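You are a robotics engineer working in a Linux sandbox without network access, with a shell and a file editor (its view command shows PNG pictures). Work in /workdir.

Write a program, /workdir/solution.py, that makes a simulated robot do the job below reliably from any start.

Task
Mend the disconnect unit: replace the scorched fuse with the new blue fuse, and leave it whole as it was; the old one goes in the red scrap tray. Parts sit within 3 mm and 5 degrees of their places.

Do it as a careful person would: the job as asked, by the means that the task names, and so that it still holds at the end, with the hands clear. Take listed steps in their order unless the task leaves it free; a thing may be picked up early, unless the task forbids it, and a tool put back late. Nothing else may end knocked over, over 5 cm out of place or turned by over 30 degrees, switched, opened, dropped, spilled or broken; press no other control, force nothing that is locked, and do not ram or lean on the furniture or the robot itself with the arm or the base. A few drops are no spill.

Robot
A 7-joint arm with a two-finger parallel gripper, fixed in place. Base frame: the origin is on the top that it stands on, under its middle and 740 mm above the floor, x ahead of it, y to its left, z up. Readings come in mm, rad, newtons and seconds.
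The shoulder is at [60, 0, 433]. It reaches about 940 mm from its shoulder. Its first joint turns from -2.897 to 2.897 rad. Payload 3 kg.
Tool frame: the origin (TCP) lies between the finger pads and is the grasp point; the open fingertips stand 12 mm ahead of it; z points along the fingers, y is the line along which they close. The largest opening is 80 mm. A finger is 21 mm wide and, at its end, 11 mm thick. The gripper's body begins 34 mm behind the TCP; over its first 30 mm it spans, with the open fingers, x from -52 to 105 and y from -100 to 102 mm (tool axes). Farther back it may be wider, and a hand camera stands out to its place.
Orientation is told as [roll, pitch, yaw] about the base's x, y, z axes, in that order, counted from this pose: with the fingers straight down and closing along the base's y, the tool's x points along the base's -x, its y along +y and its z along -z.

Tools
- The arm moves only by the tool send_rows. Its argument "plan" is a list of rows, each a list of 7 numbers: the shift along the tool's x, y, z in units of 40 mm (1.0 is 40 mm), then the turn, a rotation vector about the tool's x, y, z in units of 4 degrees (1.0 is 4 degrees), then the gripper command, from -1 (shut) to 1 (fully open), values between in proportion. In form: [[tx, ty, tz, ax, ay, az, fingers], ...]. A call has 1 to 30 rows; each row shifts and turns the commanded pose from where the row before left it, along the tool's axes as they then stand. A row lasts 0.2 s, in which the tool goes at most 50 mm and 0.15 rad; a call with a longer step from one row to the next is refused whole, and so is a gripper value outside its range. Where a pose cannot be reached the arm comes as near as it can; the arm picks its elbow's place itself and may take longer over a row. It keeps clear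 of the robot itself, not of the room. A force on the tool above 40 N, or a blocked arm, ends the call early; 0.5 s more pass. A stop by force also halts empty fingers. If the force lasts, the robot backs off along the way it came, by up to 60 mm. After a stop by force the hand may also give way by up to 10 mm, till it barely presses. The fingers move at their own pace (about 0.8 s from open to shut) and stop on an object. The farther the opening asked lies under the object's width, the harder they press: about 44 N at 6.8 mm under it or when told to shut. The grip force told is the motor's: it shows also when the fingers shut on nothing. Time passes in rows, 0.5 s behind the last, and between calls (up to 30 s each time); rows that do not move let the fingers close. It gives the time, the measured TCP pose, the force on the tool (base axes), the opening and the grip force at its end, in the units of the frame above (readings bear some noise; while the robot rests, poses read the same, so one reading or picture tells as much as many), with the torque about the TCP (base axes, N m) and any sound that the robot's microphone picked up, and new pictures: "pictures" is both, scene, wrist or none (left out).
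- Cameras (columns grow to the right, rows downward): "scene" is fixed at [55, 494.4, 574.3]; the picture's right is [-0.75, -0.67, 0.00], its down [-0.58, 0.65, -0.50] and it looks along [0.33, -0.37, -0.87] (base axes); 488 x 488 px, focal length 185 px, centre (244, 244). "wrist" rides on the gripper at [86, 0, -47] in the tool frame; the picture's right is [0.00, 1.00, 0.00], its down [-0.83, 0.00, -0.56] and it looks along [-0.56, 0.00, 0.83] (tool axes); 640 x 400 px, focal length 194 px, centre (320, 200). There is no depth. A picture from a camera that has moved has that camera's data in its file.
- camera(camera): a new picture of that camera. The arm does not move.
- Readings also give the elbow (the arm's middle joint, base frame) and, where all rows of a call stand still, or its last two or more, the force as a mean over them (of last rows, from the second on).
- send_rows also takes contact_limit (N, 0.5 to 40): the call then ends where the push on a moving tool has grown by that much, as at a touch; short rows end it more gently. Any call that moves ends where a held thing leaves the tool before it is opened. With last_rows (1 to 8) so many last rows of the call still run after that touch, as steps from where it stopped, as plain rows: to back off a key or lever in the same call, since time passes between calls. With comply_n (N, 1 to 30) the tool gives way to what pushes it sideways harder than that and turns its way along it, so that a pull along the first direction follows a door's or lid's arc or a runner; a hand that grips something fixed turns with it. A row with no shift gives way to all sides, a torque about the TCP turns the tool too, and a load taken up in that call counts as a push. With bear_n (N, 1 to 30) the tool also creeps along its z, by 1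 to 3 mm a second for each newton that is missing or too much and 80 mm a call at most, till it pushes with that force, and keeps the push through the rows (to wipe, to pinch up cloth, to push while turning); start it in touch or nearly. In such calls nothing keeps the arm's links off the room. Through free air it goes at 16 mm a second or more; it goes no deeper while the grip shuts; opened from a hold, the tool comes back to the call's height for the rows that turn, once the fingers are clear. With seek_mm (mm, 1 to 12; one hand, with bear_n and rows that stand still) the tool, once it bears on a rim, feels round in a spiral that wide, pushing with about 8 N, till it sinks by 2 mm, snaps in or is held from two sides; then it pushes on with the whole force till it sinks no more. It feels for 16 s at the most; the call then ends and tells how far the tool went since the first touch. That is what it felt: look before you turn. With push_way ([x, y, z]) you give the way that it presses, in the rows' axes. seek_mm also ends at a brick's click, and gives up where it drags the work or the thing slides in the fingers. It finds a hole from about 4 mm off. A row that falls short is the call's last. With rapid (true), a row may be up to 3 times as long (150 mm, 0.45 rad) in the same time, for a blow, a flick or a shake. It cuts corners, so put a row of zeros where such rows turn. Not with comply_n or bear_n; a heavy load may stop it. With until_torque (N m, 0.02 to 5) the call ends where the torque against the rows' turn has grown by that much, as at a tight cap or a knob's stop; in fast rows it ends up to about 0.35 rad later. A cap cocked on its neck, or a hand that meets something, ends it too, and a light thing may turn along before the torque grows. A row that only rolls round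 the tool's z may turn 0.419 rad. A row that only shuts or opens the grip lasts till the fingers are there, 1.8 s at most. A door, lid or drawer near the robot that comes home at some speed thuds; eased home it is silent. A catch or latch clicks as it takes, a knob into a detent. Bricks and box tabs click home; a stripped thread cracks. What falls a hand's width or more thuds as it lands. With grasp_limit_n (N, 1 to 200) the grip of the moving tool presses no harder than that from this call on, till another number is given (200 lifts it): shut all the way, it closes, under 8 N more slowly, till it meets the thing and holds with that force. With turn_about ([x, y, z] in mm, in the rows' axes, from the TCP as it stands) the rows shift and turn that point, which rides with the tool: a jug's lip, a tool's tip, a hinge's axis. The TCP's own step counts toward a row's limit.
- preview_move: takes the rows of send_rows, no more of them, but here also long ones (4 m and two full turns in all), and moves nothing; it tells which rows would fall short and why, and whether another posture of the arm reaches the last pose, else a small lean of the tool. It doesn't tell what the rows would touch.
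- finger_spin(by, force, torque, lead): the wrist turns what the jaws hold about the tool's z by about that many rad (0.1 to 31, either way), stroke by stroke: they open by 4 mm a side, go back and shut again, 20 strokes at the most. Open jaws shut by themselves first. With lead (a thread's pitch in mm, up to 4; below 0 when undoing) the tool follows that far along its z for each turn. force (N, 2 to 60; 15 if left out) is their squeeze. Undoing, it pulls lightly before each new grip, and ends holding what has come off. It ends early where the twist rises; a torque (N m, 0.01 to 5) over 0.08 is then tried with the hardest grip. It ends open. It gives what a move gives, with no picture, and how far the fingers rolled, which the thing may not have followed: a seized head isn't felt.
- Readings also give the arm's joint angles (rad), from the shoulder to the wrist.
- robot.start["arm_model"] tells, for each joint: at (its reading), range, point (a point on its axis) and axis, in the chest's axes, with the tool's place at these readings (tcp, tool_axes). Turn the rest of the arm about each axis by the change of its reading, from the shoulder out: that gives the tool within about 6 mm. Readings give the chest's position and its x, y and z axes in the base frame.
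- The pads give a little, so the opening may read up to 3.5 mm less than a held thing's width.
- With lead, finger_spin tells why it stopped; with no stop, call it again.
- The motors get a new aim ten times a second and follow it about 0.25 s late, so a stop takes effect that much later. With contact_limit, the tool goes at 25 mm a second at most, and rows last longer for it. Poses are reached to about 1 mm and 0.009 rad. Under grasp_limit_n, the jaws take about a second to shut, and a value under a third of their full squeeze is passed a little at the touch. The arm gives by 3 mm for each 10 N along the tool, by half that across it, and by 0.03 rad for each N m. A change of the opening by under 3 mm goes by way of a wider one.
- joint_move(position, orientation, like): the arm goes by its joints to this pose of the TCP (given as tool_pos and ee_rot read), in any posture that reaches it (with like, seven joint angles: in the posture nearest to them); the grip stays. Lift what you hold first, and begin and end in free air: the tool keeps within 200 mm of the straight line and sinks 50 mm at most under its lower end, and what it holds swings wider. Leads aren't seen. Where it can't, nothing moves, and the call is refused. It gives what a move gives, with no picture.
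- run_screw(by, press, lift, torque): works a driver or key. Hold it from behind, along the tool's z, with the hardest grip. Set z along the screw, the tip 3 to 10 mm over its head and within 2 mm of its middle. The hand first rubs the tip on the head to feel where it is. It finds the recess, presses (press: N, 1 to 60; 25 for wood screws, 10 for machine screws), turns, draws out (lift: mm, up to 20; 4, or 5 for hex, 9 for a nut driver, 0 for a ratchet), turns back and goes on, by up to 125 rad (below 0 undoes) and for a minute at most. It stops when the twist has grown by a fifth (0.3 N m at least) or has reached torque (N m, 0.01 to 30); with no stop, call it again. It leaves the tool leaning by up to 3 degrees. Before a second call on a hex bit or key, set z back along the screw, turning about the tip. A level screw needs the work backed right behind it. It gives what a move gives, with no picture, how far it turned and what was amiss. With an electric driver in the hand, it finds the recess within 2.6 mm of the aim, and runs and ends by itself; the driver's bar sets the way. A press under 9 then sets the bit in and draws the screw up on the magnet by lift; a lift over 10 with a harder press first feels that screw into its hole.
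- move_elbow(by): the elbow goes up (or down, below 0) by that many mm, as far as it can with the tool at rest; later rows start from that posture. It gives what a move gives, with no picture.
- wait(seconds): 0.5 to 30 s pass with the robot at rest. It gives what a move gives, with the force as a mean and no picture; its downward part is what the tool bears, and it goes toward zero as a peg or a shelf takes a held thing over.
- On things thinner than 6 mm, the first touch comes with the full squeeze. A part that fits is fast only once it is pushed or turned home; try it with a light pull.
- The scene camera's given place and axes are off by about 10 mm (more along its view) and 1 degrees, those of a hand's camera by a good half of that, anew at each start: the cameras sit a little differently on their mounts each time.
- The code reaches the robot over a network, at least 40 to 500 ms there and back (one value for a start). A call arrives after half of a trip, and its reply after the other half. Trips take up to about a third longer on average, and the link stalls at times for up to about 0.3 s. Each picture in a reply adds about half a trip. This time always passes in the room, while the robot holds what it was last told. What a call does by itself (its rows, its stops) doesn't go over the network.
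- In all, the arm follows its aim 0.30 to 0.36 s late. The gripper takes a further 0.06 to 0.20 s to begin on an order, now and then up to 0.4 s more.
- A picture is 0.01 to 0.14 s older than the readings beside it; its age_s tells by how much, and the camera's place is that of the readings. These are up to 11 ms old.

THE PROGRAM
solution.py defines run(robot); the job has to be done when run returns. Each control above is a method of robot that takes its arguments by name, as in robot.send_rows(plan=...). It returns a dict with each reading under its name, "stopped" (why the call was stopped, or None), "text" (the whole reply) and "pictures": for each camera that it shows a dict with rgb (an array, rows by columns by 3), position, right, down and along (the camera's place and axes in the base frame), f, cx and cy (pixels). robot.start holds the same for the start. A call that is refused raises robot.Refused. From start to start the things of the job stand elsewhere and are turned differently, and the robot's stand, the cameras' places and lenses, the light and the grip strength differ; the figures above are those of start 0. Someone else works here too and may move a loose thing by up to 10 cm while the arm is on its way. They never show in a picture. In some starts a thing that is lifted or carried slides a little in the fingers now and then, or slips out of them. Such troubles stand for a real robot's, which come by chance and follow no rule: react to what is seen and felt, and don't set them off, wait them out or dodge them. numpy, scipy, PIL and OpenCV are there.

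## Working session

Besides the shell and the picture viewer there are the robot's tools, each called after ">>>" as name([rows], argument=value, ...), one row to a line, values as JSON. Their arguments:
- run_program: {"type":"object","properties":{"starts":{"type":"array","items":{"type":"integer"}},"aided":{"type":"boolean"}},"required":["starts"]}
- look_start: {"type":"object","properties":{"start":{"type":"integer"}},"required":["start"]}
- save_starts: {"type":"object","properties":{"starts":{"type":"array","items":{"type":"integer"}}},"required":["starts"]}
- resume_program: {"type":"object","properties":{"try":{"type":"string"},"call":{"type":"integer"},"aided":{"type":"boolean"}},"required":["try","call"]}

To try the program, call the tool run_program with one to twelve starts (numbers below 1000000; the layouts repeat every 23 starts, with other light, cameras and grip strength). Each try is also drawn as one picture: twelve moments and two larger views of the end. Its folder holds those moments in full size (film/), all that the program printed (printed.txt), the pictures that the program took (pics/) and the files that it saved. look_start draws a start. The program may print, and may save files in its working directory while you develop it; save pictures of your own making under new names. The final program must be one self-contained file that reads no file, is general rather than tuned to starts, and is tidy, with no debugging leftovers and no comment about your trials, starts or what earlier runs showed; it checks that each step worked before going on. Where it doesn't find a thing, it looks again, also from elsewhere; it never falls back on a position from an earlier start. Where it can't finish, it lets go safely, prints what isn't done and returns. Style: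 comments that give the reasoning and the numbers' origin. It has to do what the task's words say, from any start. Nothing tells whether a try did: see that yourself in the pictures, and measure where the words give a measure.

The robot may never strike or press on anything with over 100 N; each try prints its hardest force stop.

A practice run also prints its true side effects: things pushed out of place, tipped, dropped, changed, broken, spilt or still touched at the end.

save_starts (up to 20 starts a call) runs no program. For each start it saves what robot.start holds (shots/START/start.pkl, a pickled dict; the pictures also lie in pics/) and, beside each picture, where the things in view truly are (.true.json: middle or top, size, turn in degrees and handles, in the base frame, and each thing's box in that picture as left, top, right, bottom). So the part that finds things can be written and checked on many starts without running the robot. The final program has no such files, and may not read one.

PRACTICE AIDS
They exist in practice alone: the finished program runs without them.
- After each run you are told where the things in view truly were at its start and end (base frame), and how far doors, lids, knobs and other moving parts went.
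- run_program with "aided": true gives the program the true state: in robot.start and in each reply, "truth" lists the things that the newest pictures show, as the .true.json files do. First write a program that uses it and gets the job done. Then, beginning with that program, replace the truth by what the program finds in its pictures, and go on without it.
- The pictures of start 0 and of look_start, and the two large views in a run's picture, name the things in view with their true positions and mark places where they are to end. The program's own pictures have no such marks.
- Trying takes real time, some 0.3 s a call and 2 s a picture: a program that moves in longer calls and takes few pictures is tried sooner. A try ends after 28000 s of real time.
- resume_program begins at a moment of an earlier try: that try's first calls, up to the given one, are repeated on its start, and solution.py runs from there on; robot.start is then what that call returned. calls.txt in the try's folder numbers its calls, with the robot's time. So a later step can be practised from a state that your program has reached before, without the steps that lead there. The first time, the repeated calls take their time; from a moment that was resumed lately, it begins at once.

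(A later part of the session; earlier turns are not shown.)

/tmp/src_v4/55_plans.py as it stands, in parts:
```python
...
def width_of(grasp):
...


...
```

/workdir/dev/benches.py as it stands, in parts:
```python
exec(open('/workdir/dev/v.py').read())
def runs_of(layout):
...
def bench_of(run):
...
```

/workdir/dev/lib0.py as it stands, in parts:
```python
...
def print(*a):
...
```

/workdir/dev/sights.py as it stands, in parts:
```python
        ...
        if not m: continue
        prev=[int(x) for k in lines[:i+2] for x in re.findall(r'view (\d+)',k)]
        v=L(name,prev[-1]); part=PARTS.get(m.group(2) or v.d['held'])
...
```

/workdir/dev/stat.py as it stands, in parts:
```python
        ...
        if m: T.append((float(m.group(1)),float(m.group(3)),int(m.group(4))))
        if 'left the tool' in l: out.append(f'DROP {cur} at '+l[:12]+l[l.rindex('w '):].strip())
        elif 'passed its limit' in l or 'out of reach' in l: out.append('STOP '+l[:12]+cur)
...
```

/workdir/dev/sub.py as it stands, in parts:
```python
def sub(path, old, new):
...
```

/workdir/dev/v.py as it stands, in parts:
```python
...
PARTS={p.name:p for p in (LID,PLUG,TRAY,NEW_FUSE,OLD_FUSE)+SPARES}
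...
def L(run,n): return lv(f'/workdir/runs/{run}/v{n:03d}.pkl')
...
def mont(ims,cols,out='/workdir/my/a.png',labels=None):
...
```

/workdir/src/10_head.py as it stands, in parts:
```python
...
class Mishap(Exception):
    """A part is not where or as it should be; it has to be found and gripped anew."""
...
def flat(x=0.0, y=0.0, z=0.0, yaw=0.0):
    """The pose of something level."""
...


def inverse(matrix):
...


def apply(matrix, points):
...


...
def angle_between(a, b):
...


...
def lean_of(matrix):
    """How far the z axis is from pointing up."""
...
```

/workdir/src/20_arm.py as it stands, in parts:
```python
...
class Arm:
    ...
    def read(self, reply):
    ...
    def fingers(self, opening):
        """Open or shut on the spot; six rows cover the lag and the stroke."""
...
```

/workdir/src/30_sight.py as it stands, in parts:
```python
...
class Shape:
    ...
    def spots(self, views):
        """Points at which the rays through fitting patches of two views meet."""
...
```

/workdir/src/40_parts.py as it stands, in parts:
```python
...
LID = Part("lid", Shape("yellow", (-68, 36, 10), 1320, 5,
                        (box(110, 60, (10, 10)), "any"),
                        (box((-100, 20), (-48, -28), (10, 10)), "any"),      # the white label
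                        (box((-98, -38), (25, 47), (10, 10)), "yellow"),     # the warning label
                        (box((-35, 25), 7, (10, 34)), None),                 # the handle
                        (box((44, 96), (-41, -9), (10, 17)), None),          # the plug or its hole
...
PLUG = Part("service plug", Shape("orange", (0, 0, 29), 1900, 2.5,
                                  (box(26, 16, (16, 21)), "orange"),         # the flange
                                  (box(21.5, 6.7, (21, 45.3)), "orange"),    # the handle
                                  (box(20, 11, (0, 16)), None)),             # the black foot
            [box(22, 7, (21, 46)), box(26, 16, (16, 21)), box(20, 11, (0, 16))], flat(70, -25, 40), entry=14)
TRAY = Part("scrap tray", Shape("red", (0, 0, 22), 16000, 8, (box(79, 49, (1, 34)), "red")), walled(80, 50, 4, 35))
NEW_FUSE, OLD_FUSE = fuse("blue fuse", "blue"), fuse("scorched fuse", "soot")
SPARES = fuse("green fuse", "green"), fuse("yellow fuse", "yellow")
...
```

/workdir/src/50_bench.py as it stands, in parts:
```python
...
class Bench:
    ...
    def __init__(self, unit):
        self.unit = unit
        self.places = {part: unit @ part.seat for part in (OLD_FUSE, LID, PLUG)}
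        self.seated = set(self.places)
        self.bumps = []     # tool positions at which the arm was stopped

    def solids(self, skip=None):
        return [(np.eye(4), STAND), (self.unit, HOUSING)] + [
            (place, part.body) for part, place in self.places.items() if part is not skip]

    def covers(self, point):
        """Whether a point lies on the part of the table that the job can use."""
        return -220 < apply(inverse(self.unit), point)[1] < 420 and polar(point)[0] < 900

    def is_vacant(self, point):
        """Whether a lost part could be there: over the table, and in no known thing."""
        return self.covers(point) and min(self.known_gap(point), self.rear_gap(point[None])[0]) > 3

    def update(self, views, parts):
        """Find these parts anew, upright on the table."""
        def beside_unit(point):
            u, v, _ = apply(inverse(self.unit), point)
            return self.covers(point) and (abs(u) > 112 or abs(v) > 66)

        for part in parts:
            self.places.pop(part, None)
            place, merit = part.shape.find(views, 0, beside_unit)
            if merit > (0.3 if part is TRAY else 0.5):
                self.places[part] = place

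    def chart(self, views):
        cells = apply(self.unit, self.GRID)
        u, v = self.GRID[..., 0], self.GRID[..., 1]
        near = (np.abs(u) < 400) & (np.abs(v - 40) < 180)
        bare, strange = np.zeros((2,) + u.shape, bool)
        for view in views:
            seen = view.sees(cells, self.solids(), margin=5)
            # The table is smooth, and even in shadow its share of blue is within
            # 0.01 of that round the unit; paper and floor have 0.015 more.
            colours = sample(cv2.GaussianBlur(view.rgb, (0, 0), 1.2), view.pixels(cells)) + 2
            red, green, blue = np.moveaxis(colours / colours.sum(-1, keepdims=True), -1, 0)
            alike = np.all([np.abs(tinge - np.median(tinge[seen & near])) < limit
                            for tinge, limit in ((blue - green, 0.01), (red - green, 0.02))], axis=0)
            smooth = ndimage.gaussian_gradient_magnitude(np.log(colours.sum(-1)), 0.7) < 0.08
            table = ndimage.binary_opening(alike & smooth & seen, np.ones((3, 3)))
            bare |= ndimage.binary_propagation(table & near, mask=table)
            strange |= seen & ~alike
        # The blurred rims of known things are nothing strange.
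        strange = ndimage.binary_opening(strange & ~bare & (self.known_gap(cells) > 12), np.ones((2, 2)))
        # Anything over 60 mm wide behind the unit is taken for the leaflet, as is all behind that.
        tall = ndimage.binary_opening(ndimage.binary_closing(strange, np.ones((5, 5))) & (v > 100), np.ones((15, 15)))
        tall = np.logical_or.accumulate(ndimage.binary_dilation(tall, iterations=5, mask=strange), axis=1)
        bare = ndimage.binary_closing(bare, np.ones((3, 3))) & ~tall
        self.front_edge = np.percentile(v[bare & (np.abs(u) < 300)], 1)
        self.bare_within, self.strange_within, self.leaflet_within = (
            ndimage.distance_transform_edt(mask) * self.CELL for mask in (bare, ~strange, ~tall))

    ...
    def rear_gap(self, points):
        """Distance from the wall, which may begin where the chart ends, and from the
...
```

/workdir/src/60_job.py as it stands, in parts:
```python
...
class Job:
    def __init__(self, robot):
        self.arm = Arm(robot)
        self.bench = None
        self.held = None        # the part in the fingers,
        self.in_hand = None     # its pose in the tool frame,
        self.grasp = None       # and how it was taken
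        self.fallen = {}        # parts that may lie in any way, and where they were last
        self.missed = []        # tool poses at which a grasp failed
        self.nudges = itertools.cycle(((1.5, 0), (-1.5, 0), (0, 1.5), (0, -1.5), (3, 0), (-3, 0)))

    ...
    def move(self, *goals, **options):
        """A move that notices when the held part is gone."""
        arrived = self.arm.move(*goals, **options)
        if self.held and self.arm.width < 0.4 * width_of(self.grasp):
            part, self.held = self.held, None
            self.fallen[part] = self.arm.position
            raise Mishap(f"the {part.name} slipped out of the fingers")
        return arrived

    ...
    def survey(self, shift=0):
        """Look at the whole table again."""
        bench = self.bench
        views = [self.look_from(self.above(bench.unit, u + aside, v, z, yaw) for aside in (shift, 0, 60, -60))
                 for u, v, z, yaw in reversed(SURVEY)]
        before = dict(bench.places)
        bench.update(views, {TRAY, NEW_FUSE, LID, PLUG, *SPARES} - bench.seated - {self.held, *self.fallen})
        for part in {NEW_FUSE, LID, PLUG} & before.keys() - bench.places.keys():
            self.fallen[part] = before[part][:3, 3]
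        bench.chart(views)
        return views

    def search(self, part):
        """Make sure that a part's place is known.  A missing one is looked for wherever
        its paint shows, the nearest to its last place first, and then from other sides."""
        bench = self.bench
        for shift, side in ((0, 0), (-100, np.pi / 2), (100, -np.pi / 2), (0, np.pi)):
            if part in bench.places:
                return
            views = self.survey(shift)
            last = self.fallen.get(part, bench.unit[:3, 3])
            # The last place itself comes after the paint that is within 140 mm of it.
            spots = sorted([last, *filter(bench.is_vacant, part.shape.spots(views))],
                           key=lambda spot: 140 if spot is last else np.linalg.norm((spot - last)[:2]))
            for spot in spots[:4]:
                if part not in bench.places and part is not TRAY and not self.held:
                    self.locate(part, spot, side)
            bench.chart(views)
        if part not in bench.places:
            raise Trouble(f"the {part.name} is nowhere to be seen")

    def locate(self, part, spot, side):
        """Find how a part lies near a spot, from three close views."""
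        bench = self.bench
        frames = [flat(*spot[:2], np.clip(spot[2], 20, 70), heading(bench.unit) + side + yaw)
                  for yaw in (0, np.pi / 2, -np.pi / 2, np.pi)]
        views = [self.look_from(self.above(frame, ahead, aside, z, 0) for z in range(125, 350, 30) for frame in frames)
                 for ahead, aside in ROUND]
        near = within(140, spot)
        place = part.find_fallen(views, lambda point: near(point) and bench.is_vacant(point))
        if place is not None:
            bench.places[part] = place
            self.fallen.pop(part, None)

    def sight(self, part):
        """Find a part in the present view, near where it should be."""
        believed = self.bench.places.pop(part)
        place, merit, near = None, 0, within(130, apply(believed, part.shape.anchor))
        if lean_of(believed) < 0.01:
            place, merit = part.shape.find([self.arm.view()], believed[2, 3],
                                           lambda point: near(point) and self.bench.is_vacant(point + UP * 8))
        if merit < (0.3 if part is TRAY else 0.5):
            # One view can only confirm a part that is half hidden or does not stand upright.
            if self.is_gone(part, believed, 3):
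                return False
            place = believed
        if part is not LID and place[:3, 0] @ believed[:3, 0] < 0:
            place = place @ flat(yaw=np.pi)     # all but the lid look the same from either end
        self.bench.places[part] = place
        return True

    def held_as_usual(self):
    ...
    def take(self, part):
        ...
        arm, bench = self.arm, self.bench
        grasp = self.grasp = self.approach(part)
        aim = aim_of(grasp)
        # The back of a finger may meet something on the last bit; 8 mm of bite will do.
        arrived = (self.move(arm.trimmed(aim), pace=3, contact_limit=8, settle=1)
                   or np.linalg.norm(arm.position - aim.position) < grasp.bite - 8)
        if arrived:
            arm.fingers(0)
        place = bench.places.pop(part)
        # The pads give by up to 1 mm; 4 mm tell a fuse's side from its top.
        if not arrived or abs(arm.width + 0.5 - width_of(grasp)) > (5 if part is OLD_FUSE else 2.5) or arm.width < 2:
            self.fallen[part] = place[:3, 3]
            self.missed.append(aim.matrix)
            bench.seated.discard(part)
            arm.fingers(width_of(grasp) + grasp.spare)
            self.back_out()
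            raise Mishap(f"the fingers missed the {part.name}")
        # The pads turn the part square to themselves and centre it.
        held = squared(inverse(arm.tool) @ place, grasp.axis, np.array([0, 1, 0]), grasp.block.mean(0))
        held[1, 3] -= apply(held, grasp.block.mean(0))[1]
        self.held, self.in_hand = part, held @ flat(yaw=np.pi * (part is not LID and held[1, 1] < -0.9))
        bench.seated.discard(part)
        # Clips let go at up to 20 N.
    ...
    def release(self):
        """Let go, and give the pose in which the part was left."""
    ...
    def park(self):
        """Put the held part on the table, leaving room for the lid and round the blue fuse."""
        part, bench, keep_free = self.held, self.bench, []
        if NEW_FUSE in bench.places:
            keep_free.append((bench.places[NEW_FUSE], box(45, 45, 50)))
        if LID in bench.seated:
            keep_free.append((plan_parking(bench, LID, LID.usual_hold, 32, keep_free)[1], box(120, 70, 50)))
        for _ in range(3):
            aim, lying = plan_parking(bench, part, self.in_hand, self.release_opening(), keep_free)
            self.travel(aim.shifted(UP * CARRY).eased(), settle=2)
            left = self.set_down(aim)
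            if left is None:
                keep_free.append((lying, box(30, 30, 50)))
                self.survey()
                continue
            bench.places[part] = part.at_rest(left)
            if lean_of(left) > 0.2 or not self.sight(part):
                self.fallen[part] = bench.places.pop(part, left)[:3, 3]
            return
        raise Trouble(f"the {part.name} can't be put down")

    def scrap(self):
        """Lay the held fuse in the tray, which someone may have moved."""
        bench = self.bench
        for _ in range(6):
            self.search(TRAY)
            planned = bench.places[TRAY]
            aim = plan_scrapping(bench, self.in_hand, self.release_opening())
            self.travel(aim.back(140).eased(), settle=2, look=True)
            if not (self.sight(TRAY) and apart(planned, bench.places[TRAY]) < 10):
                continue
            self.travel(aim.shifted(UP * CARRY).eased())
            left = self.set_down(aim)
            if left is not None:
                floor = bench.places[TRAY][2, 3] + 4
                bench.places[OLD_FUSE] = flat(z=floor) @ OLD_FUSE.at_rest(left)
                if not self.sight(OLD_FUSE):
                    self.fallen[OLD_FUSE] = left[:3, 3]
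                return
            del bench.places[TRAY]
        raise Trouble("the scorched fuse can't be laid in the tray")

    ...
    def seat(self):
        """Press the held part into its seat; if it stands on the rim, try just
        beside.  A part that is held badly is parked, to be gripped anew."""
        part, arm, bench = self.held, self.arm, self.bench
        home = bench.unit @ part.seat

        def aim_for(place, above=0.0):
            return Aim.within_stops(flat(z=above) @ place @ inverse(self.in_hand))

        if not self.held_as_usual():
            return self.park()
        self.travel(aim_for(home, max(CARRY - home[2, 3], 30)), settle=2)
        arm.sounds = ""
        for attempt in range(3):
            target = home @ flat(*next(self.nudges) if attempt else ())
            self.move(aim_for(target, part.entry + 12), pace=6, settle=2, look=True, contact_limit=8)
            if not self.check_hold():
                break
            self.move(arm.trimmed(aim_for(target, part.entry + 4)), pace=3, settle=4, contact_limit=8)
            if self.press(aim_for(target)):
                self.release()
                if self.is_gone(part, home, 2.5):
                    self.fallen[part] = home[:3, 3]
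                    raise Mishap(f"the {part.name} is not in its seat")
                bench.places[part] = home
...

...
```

```bash
cd /workdir && for s in 35 58 28; do echo == $s; grep -n -A42 "left the tool" runs/033_start$s/log.txt | grep "view\|locate\|survey\|-> at\|find_f\|lid " | cut -c1-150 | head -14; done; cat > /tmp/t8.py <<'E'
exec(open('/workdir/dev/v.py').read())
import re
ims=[];lab=[]
for s in (35,58,28):
    run=f'033_start{s}'; t=open(f'runs/{run}/log.txt').read(); t=t[t.index('left the tool'):]
    n0=int(re.search(r'view (\d+)',t).group(1))
    for n in range(n0,n0+6):
        v=L(run,n); ims.append(cv2.resize(v.rgb.clip(0,255).astype(np.uint8),None,fx=.5,fy=.5,interpolation=cv2.INTER_AREA)); lab.append(f'{s} {n}')
mont(ims,6,labels=lab)
E
python /tmp/t8.py
```

```text
== 35
93- 261.0 c88     EXC Mishap('the lid slipped out of the fingers')
94- 261.0 c88   survey
95- 266.3 c89     view 21 drift 0.06 miss [-0.3  1.7  0.3 -0.1 -0.   0.3]
96- 272.1 c91     view 22 drift 0.01 miss [-0.5  0.4 -0.1  0.1 -0.  -0.2]
97- 275.4 c92     view 23 drift 0.06 miss [ 0.5  1.9  2.   0.1 -0.  -0.2]
104- 275.4 c92   locate lid
105- 311.6 c95     view 24 drift 0.04 miss [ 0.2  2.1  0.4 -0.1 -0.2 -0.1]
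106- 319.2 c98     view 25 drift 0.29 miss [ 0.3 -0.7  0.9 -0.1 -0.1  0.1]
108- 326.7 c102    view 26 drift 0.02 miss [-0.5  0.3  0.1  0.2  0.1  0.1]
109- 326.7 c102    find_fallen support 0.00
110- 326.7 c102    -> at [284. 212.  98.] False 
111- 326.7 c102  survey
112- 336.4 c105    view 27 drift 0.03 miss [ 0.5 -1.1  0.3  0.2  0.1 -0.1]
113- 342.2 c107    view 28 drift 0.08 miss [-0.   1.4 -0.4 -0.   0.3  0.2]
== 58
39- 140.4 c38     EXC Mishap('the lid slipped out of the fingers')
40- 140.4 c38   survey
41- 145.3 c39     view 10 drift 0.01 miss [ 0.4 -2.  -0.6  0.3  0.2  0. ]
42- 151.7 c41     view 11 drift 0.09 miss [ 1.7  0.2 -0.3 -0.2 -0.   0.1]
43- 155.2 c42     view 12 drift 0.02 miss [ 0.9 -0.2  0.  -0.1 -0.   0.1]
48- 155.2 c42   locate lid
49- 187.1 c45     view 13 drift 0.03 miss [ 1.1 -2.7  0.2 -0.1 -0.1  0.1]
50- 195.3 c48     view 14 drift 0.25 miss [-2.4 -1.2  0.6  0.   0.1 -0.1]
51- 201.9 c50     view 15 drift 0.04 miss [ 1.2 -2.6 -0.1 -0.1  0.2  0. ]
52- 201.9 c50     find_fallen support 0.00
53- 201.9 c50     -> at [235. 155.  97.] False 
54- 201.9 c50   survey
55- 208.9 c51     view 16 drift 0.01 miss [ 0.7 -1.4 -0.2 -0.1  0.2  0. ]
56- 215.2 c53     view 17 drift 0.05 miss [ 1.8  0.5 -0.2 -0.1 -0.1  0.1]
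== 28
57- 221.1 c54     EXC Mishap('the lid slipped out of the fingers')
58- 221.1 c54   survey
60- 230.5 c58     view 19 drift 0.12 miss [ 0.6  0.  -0.3  0.1  0.1 -0.1]
61- 236.5 c60     view 20 drift 0.02 miss [-0.1 -0.9 -0.6 -0.  -0.3 -0.1]
62- 239.9 c61     view 21 drift 0.06 miss [ 0.3 -1.1  0.6 -0.1  0.  -0.1]
67- 239.9 c61   locate lid
69- 281.4 c67     view 22 drift 0.07 miss [-1.6 -0.4 -0.3  0.   0.  -0. ]
70- 289.1 c70     view 23 drift 0.14 miss [-0.2 -0.7  0.7  0.1  0.2 -0.1]
71- 292.2 c71     view 24 drift 0.11 miss [ 0.9 -1.2  1.  -0.2 -0.1  0. ]
72- 292.2 c71     find_fallen support 0.00
73- 292.2 c71     -> at [-82. 145.  96.] False 
74- 292.2 c71   survey
75- 301.0 c73     view 25 drift 0.24 miss [ 0.4  1.   0.1  0.   0.  -0.1]
76- 306.9 c75     view 26 drift 0.33 miss [ 0.8  0.4 -0.2 -0.1 -0.2 -0. ]
```

View /workdir/my/a.png

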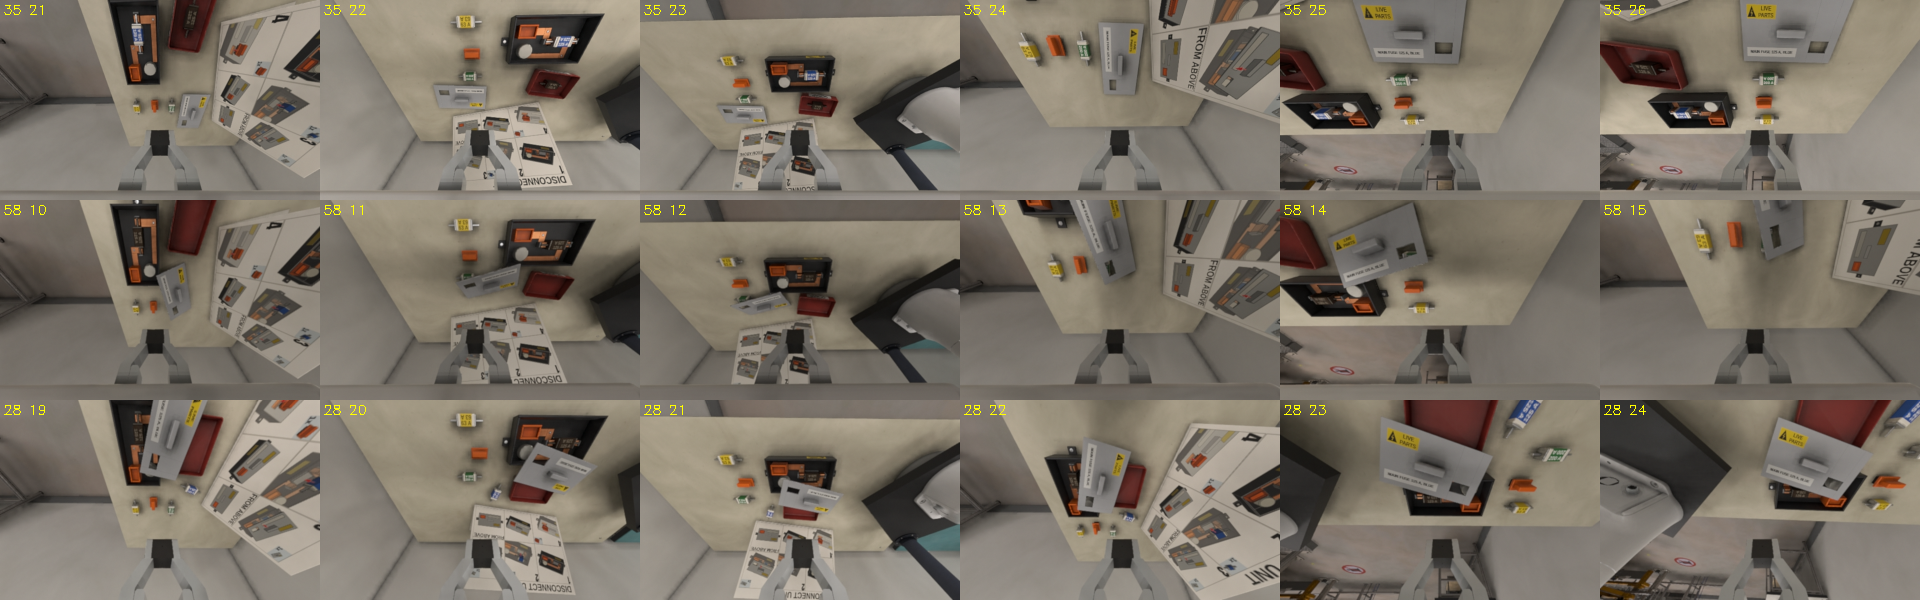

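```bash
cd /workdir && cat > /tmp/t9.py <<'E'
exec(open('/workdir/dev/benches.py').read())
for run,n in (('033_start35',21),('033_start58',10),('033_start28',19)):
    b,_=bench_of(run); v=L(run,n+3); b.places={PARTS[k]:m for k,m in v.d['places'].items()}
    close=[L(run,k) for k in range(n+3,n+6)]; sp=LID.shape.spots(close)
    r0=[(round(float(b.rear_gap(s[None])[0])),b.is_vacant(s)) for s in sp]
    b.chart([L(run,k) for k in range(n,n+3)])
    print(run,[apply(inverse(b.unit),s).round() for s in sp],'first chart',r0,'new chart',[(round(float(b.rear_gap(s[None])[0])),b.is_vacant(s)) for s in sp])
E
OMP_NUM_THREADS=1 python /tmp/t9.py
cat > /tmp/ed.py <<'E'
exec(open('/workdir/dev/sub.py').read())
sub('src/50_bench.py','''        self.seated = set(self.places)
        self.bumps = []     # tool positions at which the arm was stopped
''','''        self.seated = set(self.places)
        self.last = {}          # the last known poses of missing parts,
        self.fallen = set()     # and those of them that may lie in any way
        self.bumps = []         # tool positions at which the arm was stopped
        self.leaflet = None

    def forget(self, part):
        """Give up a part's place, and tell which it was."""
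        self.seated.discard(part)
        if part in self.places:
            self.last[part] = self.places.pop(part)
        return self.last.get(part)

    def lose(self, part, place):
        """A part has got out of control at this place."""
        self.forget(part)
        self.last[part] = place
        self.fallen.add(part)

    def record(self, part, place):
        """All but the lid look the same from either end, and are taken to lie much as before."""
        ends = [place] if part is LID else [place, place @ flat(yaw=np.pi)]
        self.places[part] = min(ends, key=lambda end: angle_between(end, self.last.get(part, place)))
        self.fallen.discard(part)
''')
sub('src/50_bench.py','''        for part in parts:
            self.places.pop(part, None)
''','''        for part in parts:
            self.forget(part)
''')
sub('src/50_bench.py','''                self.places[part] = place

''','''                self.record(part, place)

''')
sub('src/50_bench.py','''        # Anything over 60 mm wide behind the unit is taken for the leaflet, as is all behind that.
        tall = ndimage.binary_opening(ndimage.binary_closing(strange, np.ones((5, 5))) & (v > 100), np.ones((15, 15)))
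        tall = np.logical_or.accumulate(ndimage.binary_dilation(tall, iterations=5, mask=strange), axis=1)
        bare = ndimage.binary_closing(bare, np.ones((3, 3))) & ~tall
''','''        # With lid and tray accounted for, anything over 60 mm wide behind the unit is the leaflet.
        if self.leaflet is None or {LID, TRAY} <= self.places.keys():
            wide = ndimage.binary_opening(ndimage.binary_closing(strange, np.ones((5, 5))) & (v > 100), np.ones((15, 15)))
            self.leaflet = np.logical_or.accumulate(ndimage.binary_dilation(wide, iterations=5, mask=strange), axis=1)
        bare = ndimage.binary_closing(bare, np.ones((3, 3))) & ~self.leaflet
''')
sub('src/50_bench.py','(bare, ~strange, ~tall))','(bare, ~strange, ~self.leaflet))')
J='src/60_job.py'
sub(J,'''        self.fallen = {}        # parts that may lie in any way, and where they were last
''','')
sub(J,'''            self.fallen[part] = self.arm.position
            raise Mishap(''','''            self.bench.lose(part, self.arm.tool @ self.in_hand)
            self.arm.fingers(width_of(self.grasp) + self.grasp.spare)
            raise Mishap(''')
sub(J,'''        before = dict(bench.places)
        bench.update(views, {TRAY, NEW_FUSE, LID, PLUG, *SPARES} - bench.seated - {self.held, *self.fallen})
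        for part in {NEW_FUSE, LID, PLUG} & before.keys() - bench.places.keys():
            self.fallen[part] = before[part][:3, 3]
''','''        bench.update(views, {TRAY, NEW_FUSE, LID, PLUG, *SPARES} - bench.seated - bench.fallen - {self.held})
''')
sub(J,'''            last = self.fallen.get(part, bench.unit[:3, 3])
''','''            last = apply(bench.last.get(part, bench.unit), part.middle)
''')
sub(J,'''            bench.places[part] = place
            self.fallen.pop(part, None)
''','''            bench.record(part, place)
''')
sub(J,'''        believed = self.bench.places.pop(part)
''','''        believed = self.bench.forget(part)
''')
sub(J,'''        if part is not LID and place[:3, 0] @ believed[:3, 0] < 0:
            place = place @ flat(yaw=np.pi)     # all but the lid look the same from either end
        self.bench.places[part] = place
        return True
''','''        self.bench.record(part, place)
        return True
''')
sub(J,'''        place = bench.places.pop(part)
''','''        place = bench.forget(part)
''')
sub(J,'''            self.fallen[part] = place[:3, 3]
            self.missed.append(aim.matrix)
            bench.seated.discard(part)
''','''            bench.lose(part, place)
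            self.missed.append(aim.matrix)
''')
sub(J,'''        bench.seated.discard(part)
        # Clips''','''        # Clips''')
sub(J,'''            self.fallen[part] = place[:3, 3]
            self.release()
''','''            bench.lose(part, self.release())
''')
sub(J,'''            if lean_of(left) > 0.2 or not self.sight(part):
                self.fallen[part] = bench.places.pop(part, left)[:3, 3]
''','''            if lean_of(left) > 0.2 or not self.sight(part):
                bench.lose(part, left)
''')
sub(J,'''                    self.fallen[OLD_FUSE] = left[:3, 3]
                return
            del bench.places[TRAY]
''','''                    bench.lose(OLD_FUSE, left)
                return
            bench.forget(TRAY)
''')
sub(J,'''                    self.fallen[part] = home[:3, 3]
''','''                    bench.lose(part, home)
''')
E
python /tmp/ed.py; grep -n "fallen" src/60_job.py dev/*.py | grep -v find_fallen; OMP_NUM_THREADS=1 python /tmp/t9.py;  ./build.sh dev
```

```text
033_start35 [array([240., -46.,  21.]), array([222., 252.,  10.])] first chart [(357, np.False_), (57, np.True_)] new chart [(210, np.False_), (0, np.False_)]
033_start58 [array([231., 345.,  76.]), array([240., -48.,  23.]), array([100., 146.,  36.])] first chart [(0, np.False_), (361, np.False_), (148, np.True_)] new chart [(0, np.False_), (148, np.False_), (0, np.False_)]
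033_start28 [array([237., -43.,  25.]), array([-90., 138.,  47.])] first chart [(309, np.False_), (187, np.True_)] new chart [(217, np.False_), (0, np.False_)]
src/60_job.py:9:# Where a fallen part lies, seen from the tool, in the three views that locate it.
src/60_job.py:134:        bench.update(views, {TRAY, NEW_FUSE, LID, PLUG, *SPARES} - bench.seated - bench.fallen - {self.held})
dev/ff.py:1:# offline test of the fallen finder on all logged locates: ff.py RUNPREFIX...
033_start35 [array([240., -46.,  21.]), array([222., 252.,  10.])] first chart [(357, np.False_), (57, np.True_)] new chart [(357, np.False_), (57, np.True_)]
033_start58 [array([231., 345.,  76.]), array([240., -48.,  23.]), array([100., 146.,  36.])] first chart [(0, np.False_), (361, np.False_), (148, np.True_)] new chart [(0, np.False_), (361, np.False_), (148, np.True_)]
033_start28 [array([237., -43.,  25.]), array([-90., 138.,  47.])] first chart [(309, np.False_), (187, np.True_)] new chart [(309, np.False_), (187, np.True_)]
1572 solution.py
```

```bash
cd /workdir; ls; cat build.sh; wc -l src/*.py dev/*.py
```

```text
__pycache__
build.sh
dev
my
pics
runs
shots
solution.py
src
start0
#!/bin/sh
# build.sh [dev ["SALT=..;CHANCE={..};SPREAD=..;TILT=.."]]
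cd /workdir; cat src/[1-8]*.py > solution.py; [ "$1" = dev ] && cat dev/wrap.py >> solution.py
[ -n "$2" ] && { echo "$2" >> solution.py; cat dev/inject.py >> solution.py; }
python -m py_compile solution.py && wc -l solution.py
   119 src/10_head.py
   233 src/20_arm.py
   301 src/30_sight.py
   104 src/40_parts.py
   160 src/50_bench.py
   131 src/55_plans.py
   445 src/60_job.py
    11 dev/benches.py
    45 dev/cal0.py
    17 dev/drops.py
    17 dev/e1.py
    29 dev/e2.py
    38 dev/e3.py
    25 dev/e4.py
    20 dev/e5.py
    18 dev/e6.py
    22 dev/ff.py
    26 dev/geo.py
    24 dev/inject.py
    20 dev/kin.py
    85 dev/lib0.py
    26 dev/look.py
    17 dev/maps.py
    13 dev/mont.py
    30 dev/off.py
    22 dev/plans.py
    13 dev/restore.py
    16 dev/show.py
    27 dev/sights.py
    20 dev/stat.py
     2 dev/sub.py
    37 dev/v.py
    79 dev/wrap.py
  2192 total
```

```bash
cd /workdir; cat src/10_head.py src/20_arm.py
```

```text
"""Replace the scorched fuse of the disconnect unit with the blue one.

The leaflet builds the unit up as fuse, lid, service plug, so it comes apart
the other way round.  Plug and lid wait on the table meanwhile.

The hand camera finds everything.  Its mount is up to a centimetre off while
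the fits leave about 1 mm and 1 degree, so it is first calibrated on the lid.
Lengths are in mm, angles in rad, forces in N; poses are 4 x 4 matrices.
"""
import functools
import heapq
import itertools
from collections import namedtuple

import cv2
import numpy as np
from scipy import ndimage
from scipy.spatial.transform import Rotation

UP = np.array([0.0, 0.0, 1.0])


class Trouble(Exception):
    """There seems to be no way to go on with a step."""


class Mishap(Exception):
    """A part is not where or as it should be; it has to be found and gripped anew."""


# ------------------------------------------------------------------ geometry

def turn(vector):
    return cv2.Rodrigues(np.array(vector, float))[0]


def cross(a, b):
    return np.array([a[1] * b[2] - a[2] * b[1], a[2] * b[0] - a[0] * b[2], a[0] * b[1] - a[1] * b[0]])


def unit_vector(vector):
    return vector / np.sqrt(vector @ vector)


def pose(position=(0, 0, 0), axes=np.eye(3)):
    matrix = np.eye(4)
    matrix[:3, :3], matrix[:3, 3] = axes, position
    return matrix


def flat(x=0.0, y=0.0, z=0.0, yaw=0.0):
    """The pose of something level."""
    return pose((x, y, z), turn(UP * yaw))


def inverse(matrix):
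    return np.linalg.inv(matrix)


def apply(matrix, points):
    return np.asarray(points, float) @ matrix[:3, :3].T + matrix[:3, 3]


def heading(matrix):
    return np.arctan2(matrix[1, 0], matrix[0, 0])


def wrap(angle):
    return (angle + np.pi) % (2 * np.pi) - np.pi


def angle_between(a, b):
    return Rotation.from_matrix(a[:3, :3].T @ b[:3, :3]).magnitude()


def apart(a, b):
    """How far two poses differ, in mm at 50 mm from their origin."""
    return np.linalg.norm(a[:3, 3] - b[:3, 3]) + 50 * angle_between(a, b)


def lean_of(matrix):
    """How far the z axis is from pointing up."""
    return np.arccos(np.clip(matrix[2, 2], -1, 1))


def squared(matrix, axis, direction, pivot):
    """Turned about one of its points till one of its axes is parallel to a direction."""
    normal = np.cross(matrix[:3, axis], direction) * np.sign(matrix[:3, axis] @ direction)
    spin = normal / np.sinc(np.arcsin(min(np.linalg.norm(normal), 1)) / np.pi)
    return pose(apply(matrix, pivot), turn(spin) @ matrix[:3, :3]) @ pose(-pivot)


def box(x, y, z):
    """Lower and upper corner; a single number stands for a half-width."""
    return np.array([(-s, s) if np.isscalar(s) else s for s in (x, y, z)], float).T


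def filling(block, spacing):
    """Points all through a box, its faces included."""
    lines = [np.linspace(a, b, int(np.ceil((b - a) / spacing)) + 1) for a, b in block.T]
    return np.stack(np.meshgrid(*lines), -1).reshape(-1, 3)


def distance_to(block, points):
    """Distance from a box, negative inside it."""
    x, y, z = (np.maximum(block[0, k] - points[..., k], points[..., k] - block[1, k]) for k in range(3))
    outside = np.sqrt(np.maximum(x, 0) ** 2 + np.maximum(y, 0) ** 2 + np.maximum(z, 0) ** 2)
    return outside + np.minimum(np.maximum(np.maximum(x, y), z), 0)


def crosses(block, eye, points):
    """Whether the lines from the eye to the points pass through a box."""
    step = points - eye
    step = np.where(np.abs(step) < 1e-9, 1e-9, step)
    a, b = (block[0] - eye) / step, (block[1] - eye) / step
    enter, leave = np.minimum(a, b).max(-1), np.maximum(a, b).min(-1)
    return (enter < leave) & (leave > 0) & (enter < 1)


# ----------------------------------------------------------------------- arm

FINGERS_DOWN = np.diag([-1.0, 1.0, -1.0])   # the tool's axes at orientation zero
SHOULDER = np.array([60.0, 0.0, 433.0])
OPEN = 80.0


def polar(position):
    """Distance and bearing from the arm's first axis."""
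    x, y = position[0] - SHOULDER[0], position[1] - SHOULDER[1]
    return np.hypot(x, y), np.arctan2(y, x)


def around(radius, bearing, z):
    return np.array([SHOULDER[0] + radius * np.cos(bearing), SHOULDER[1] + radius * np.sin(bearing), z])


# The joint angles hold for a hand that does not lean `sideways`; all but 3 and 5 also for one that does.
Posture = namedtuple("Posture", "joints elbow wrist sideways")
# The joint ranges of the arm model, less a small margin.
STOPS = np.array([(-2.8, -1.7, -2.8, 0.1, -2.8, -0.52, -3.55), (2.8, 1.7, 2.8, 3.0, 2.8, 3.05, 1.98)])


class Aim(namedtuple("Aim", "position yaw tilt", defaults=(np.zeros(3),))):
    """A tool pose.  The yaw counts whole turns, so the wrist's stops can be
    planned for; the tilt is a level rotation vector in the base frame."""

    @classmethod
    def of(cls, matrix, near_yaw):
        axis = np.cross(-UP, matrix[:3, 2])
        tilt = axis / np.sinc(min(lean_of(-matrix), 3.1) / np.pi)
        yaw = heading(turn(-tilt) @ matrix[:3, :3] @ FINGERS_DOWN)
        return cls(matrix[:3, 3].copy(), near_yaw + wrap(yaw - near_yaw), tilt)

    @classmethod
    def within_stops(cls, matrix):
        """Joint 7 (-3.65 to 2.08) has its middle 0.785 left of the bearing."""
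        return cls.of(matrix, polar(matrix[:3, 3])[1] + 0.785)

    @property
    def matrix(self):
        return pose(self.position, turn(self.tilt) @ turn(UP * self.yaw) @ FINGERS_DOWN)

    def shifted(self, by):
        return self._replace(position=self.position + by)

    def back(self, by):
        """Drawn back along the fingers."""
        return self.shifted(-by * self.matrix[:3, 2])

    def at_height(self, z):
        return self.shifted(UP * (z - self.position[2]))

    def towards(self, goal, share):
        """Part of the way to the goal, in an arc round the robot's base."""
        (r0, b0), (r1, b1) = polar(self.position), polar(goal.position)
        z = self.position[2] + share * (goal.position[2] - self.position[2])
        return Aim(around(r0 + share * (r1 - r0), b0 + share * (b1 - b0), z),
                   self.yaw + share * (goal.yaw - self.yaw),
                   self.tilt + share * (goal.tilt - self.tilt))

    def posture(self):
        """Where the arm lies with its elbow on top, None if it is too short.
        The link lengths and offsets are those of the robot's arm model."""
        _, closing, fingers = self.matrix[:3, :3].T
        upper, fore = np.hypot(316, 82.5), np.hypot(384, 82.5)
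        wrist, hinge = self.position - 207 * fingers, None
        for _ in range(4):      # the wrist's place and its hinge depend on each other
            out, bearing = polar(wrist)
            across = np.array([-np.sin(bearing), np.cos(bearing), 0])
            # A slight lean sideways is taken up by the elbow, a strong one turns the hinge.
            hinge = across if hinge is None or abs(fingers @ across) < 0.3 else cross(forearm, fingers)
            offset = unit_vector(cross(fingers, hinge))
            wrist = self.position - 207 * fingers - 88 * offset
            (out, bearing), up = polar(wrist), wrist[2] - SHOULDER[2]
            span = np.hypot(out, up)
            rise = np.arctan2(out, up) - np.arccos(min((upper**2 + span**2 - fore**2) / (2 * upper * span), 1))
            bend = np.arccos(np.clip((span**2 - upper**2 - fore**2) / (2 * upper * fore), -1, 1))
            slope = rise + bend + np.arctan2(82.5, 384)
            forearm = around(np.sin(slope), bearing, np.cos(slope)) - around(0, 0, 0)
        if span > upper + fore - 6:
            return None
        hinge = cross(offset, fingers)
        roll = np.arctan2(cross(hinge, closing) @ fingers, hinge @ closing)
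        joint2 = rise - np.arctan2(82.5, 316)
        joint6 = np.arctan2(cross(forearm, fingers) @ hinge, forearm @ fingers)
        joint7 = bearing - self.yaw + wrap(roll - bearing + self.yaw)
        elbow = around(upper * np.sin(rise), bearing, SHOULDER[2] + upper * np.cos(rise))
        return Posture(np.array([bearing, joint2, 0, slope - joint2, 0, joint6, joint7]), elbow, wrist, abs(fingers @ across))

    def reachable(self):
        arm = self.posture()
        return bool(arm) and (STOPS[0] < arm.joints).all() and (arm.joints < STOPS[1]).all()

    def eased(self):
        """A pose in free air, leaned and then shifted as far as the reach demands."""
        radius, bearing = polar(self.position)
        outward = np.array([np.cos(bearing), np.sin(bearing), 0]) * (1 if radius < 450 else -1)
        for k in range(25):
            aim = Aim(self.position + 10 * max(k - 6, 0) * outward, self.yaw,
                      self.tilt + 0.05 * min(k, 6) * np.cross(UP, outward))
            if aim.reachable():
                return aim
        return self


class Arm:
    """Moves by rows.  Rows count from the commanded pose, which differs from
    the measured one under load, so both are kept."""

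    def __init__(self, robot):
        self.robot = robot
        self.mount = np.zeros(6)      # the hand camera's offset from its nominal place
        self.gains = np.ones(3)       # and its white balance
        self.opening = min(robot.start["width"], OPEN)
        self.sounds = ""
        self.trail = []               # the poses that it has come through
        self.read(robot.start)
        q = robot.start["joint angles"]
        self.aim = Aim.of(self.tool, q[0] + q[2] - q[4] - q[6])

    def read(self, reply):
        self.reply = reply
        self.tool = pose(reply["tool_pos"], Rotation.from_euler("xyz", reply["ee_rot"]).as_matrix() @ FINGERS_DOWN)
        self.force = np.array(reply.get("mean force") or reply["ft_force"], float)
        self.width = reply["width"]
        self.sounds += " ".join(line for line in reply["text"].splitlines() if line.startswith("heard"))

    @property
    def position(self):
        return self.tool[:3, 3]

    def follow(self, aims, settle=0, look=False, **options):
        """Go through the poses, one a row.  False if the arm stopped short."""
        aims = list(aims)
        aims += (aims or [self.aim])[-1:] * settle
        for first in range(0, len(aims), 30):
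            batch = aims[first:first + 30]
            rows, before = [], self.aim.matrix
            for aim in batch:
                step, before = inverse(before) @ aim.matrix, aim.matrix
                spin = Rotation.from_matrix(step[:3, :3]).as_rotvec(degrees=True)
                rows.append([float(x) for x in (*step[:3, 3] / 40, *spin / 4, self.opening / 40 - 1)])
            if look and first + 30 >= len(aims):
                options["pictures"] = "wrist"
            self.read(self.robot.send_rows(plan=rows, **options))
            if self.reply["stopped"] or "out of reach" in self.reply["text"]:
                passed = [self.aim] + batch
                nearest = np.argmin([apart(aim.matrix, self.tool) for aim in passed])
                self.aim, self.trail = Aim.of(self.tool, passed[nearest].yaw), self.trail + passed[:nearest]
                return False
            self.aim, self.trail = batch[-1], batch
        # Near a joint's stop it may fall a little short without a word.  It gives by 0.3 mm a newton.
        if settle > 1 and np.linalg.norm(self.position - self.aim.position) > 4 + 0.35 * np.linalg.norm(self.force):
            self.aim = Aim.of(self.tool, self.aim.yaw)
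        return True

    def way(self, start, goal, pace):
        """Rows of at most `pace` mm; long ways start and end gently."""
        radius = max(polar(start.position)[0], polar(goal.position)[0])
        sweep = abs(polar(goal.position)[1] - polar(start.position)[1])
        length = max(np.linalg.norm(goal.position - start.position), radius * sweep)
        spin = np.hypot(goal.yaw - start.yaw, np.linalg.norm(goal.tilt - start.tilt))
        rows = max(1, int(np.ceil(max(length / pace, spin / min(0.12, pace / 100)))))
        steps = np.ones(rows) if pace < 10 or rows < 2 else np.r_[0.35, 0.65, np.ones(rows - 2), 0.65, 0.35]
        return [start.towards(goal, share) for share in np.cumsum(steps) / steps.sum()]

    def move(self, *goals, pace=40.0, far=False, **options):
        """Go through the goals.  As the hand swings, the elbow drifts aside till a joint
        meets its stop, so a `far` way through free air is broken to straighten the arm."""
        aims, swing = [], np.inf
        for start, goal in zip((self.aim,) + goals, goals):
            for aim in self.way(start, goal, pace):
                if far and swing > 0.8:
                    if not (self.follow(aims) and self.straighten()):
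                        return False
                    aims, swing = [], 0
                swing += abs(aim.yaw - start.yaw) + abs(polar(aim.position)[1] - polar(start.position)[1])
                aims, start = aims + [aim], aim
        return self.follow(aims, **options) and (not far or self.straighten())

    def drift(self):
        """How far the joints are from the posture with the elbow on top."""
        arm = self.aim.posture()
        return np.abs(self.reply["joint angles"] - arm.joints).max() if arm and arm.sideways < 0.05 else 0

    def straighten(self):
        """Bring the elbow back on top.  By the arm model the tool would dip by 30 mm times
        the square of the drift on the way; aiming four times that higher keeps it from dipping."""
        here, drift = self.aim, self.drift()
        raised = here.shifted(UP * min(120 * drift**2, 150)).eased()
        if drift < 0.35 or not raised.reachable():
            return True
        orientation = Rotation.from_matrix(raised.matrix[:3, :3] @ FINGERS_DOWN).as_euler("xyz")
        try:
            self.read(self.robot.joint_move(position=raised.position.tolist(), orientation=orientation.tolist(),
                                            like=raised.posture().joints.tolist()))
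        except self.robot.Refused:      # a flipped wrist has to wait till the hand is empty
            return True
        self.aim, self.trail = Aim.of(self.tool, raised.yaw) if self.reply["stopped"] else raised, [here]
        return not self.reply["stopped"] and self.move(here, pace=25, settle=2)

    def trimmed(self, aim):
        """The command that lands on a nearby pose: the arm at rest misses its
        command by up to 1 mm, and would miss this one alike."""
        now = Aim.of(self.tool, self.aim.yaw)
        return Aim(*(wanted + told - got for wanted, told, got in zip(aim, self.aim, now)))

    def retreat(self):
        """After a stop, go a few rows back along the way it came."""
        self.move(*self.trail[:-5:-1], pace=9)

    def relax(self):
        """Command the pose that the arm has, so that it presses on nothing."""
        self.follow([Aim.of(self.tool, self.aim.yaw)], settle=1)

    def fingers(self, opening):
        """Open or shut on the spot; six rows cover the lag and the stroke."""
        self.opening = opening
        for _ in range(3):
            if self.follow([], settle=6):
                return
        raise Trouble("the fingers are blocked")

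    def view(self):
        """A picture from where the hand is, with the pose read beside it."""
        if "wrist" not in (self.reply.get("pictures") or {}):
            self.follow([], settle=2, look=True)
        if "wrist" not in (self.reply.get("pictures") or {}):
            self.reply["pictures"] = self.robot.camera(camera="wrist")["pictures"]
        return View(self, self.reply["pictures"]["wrist"])
```

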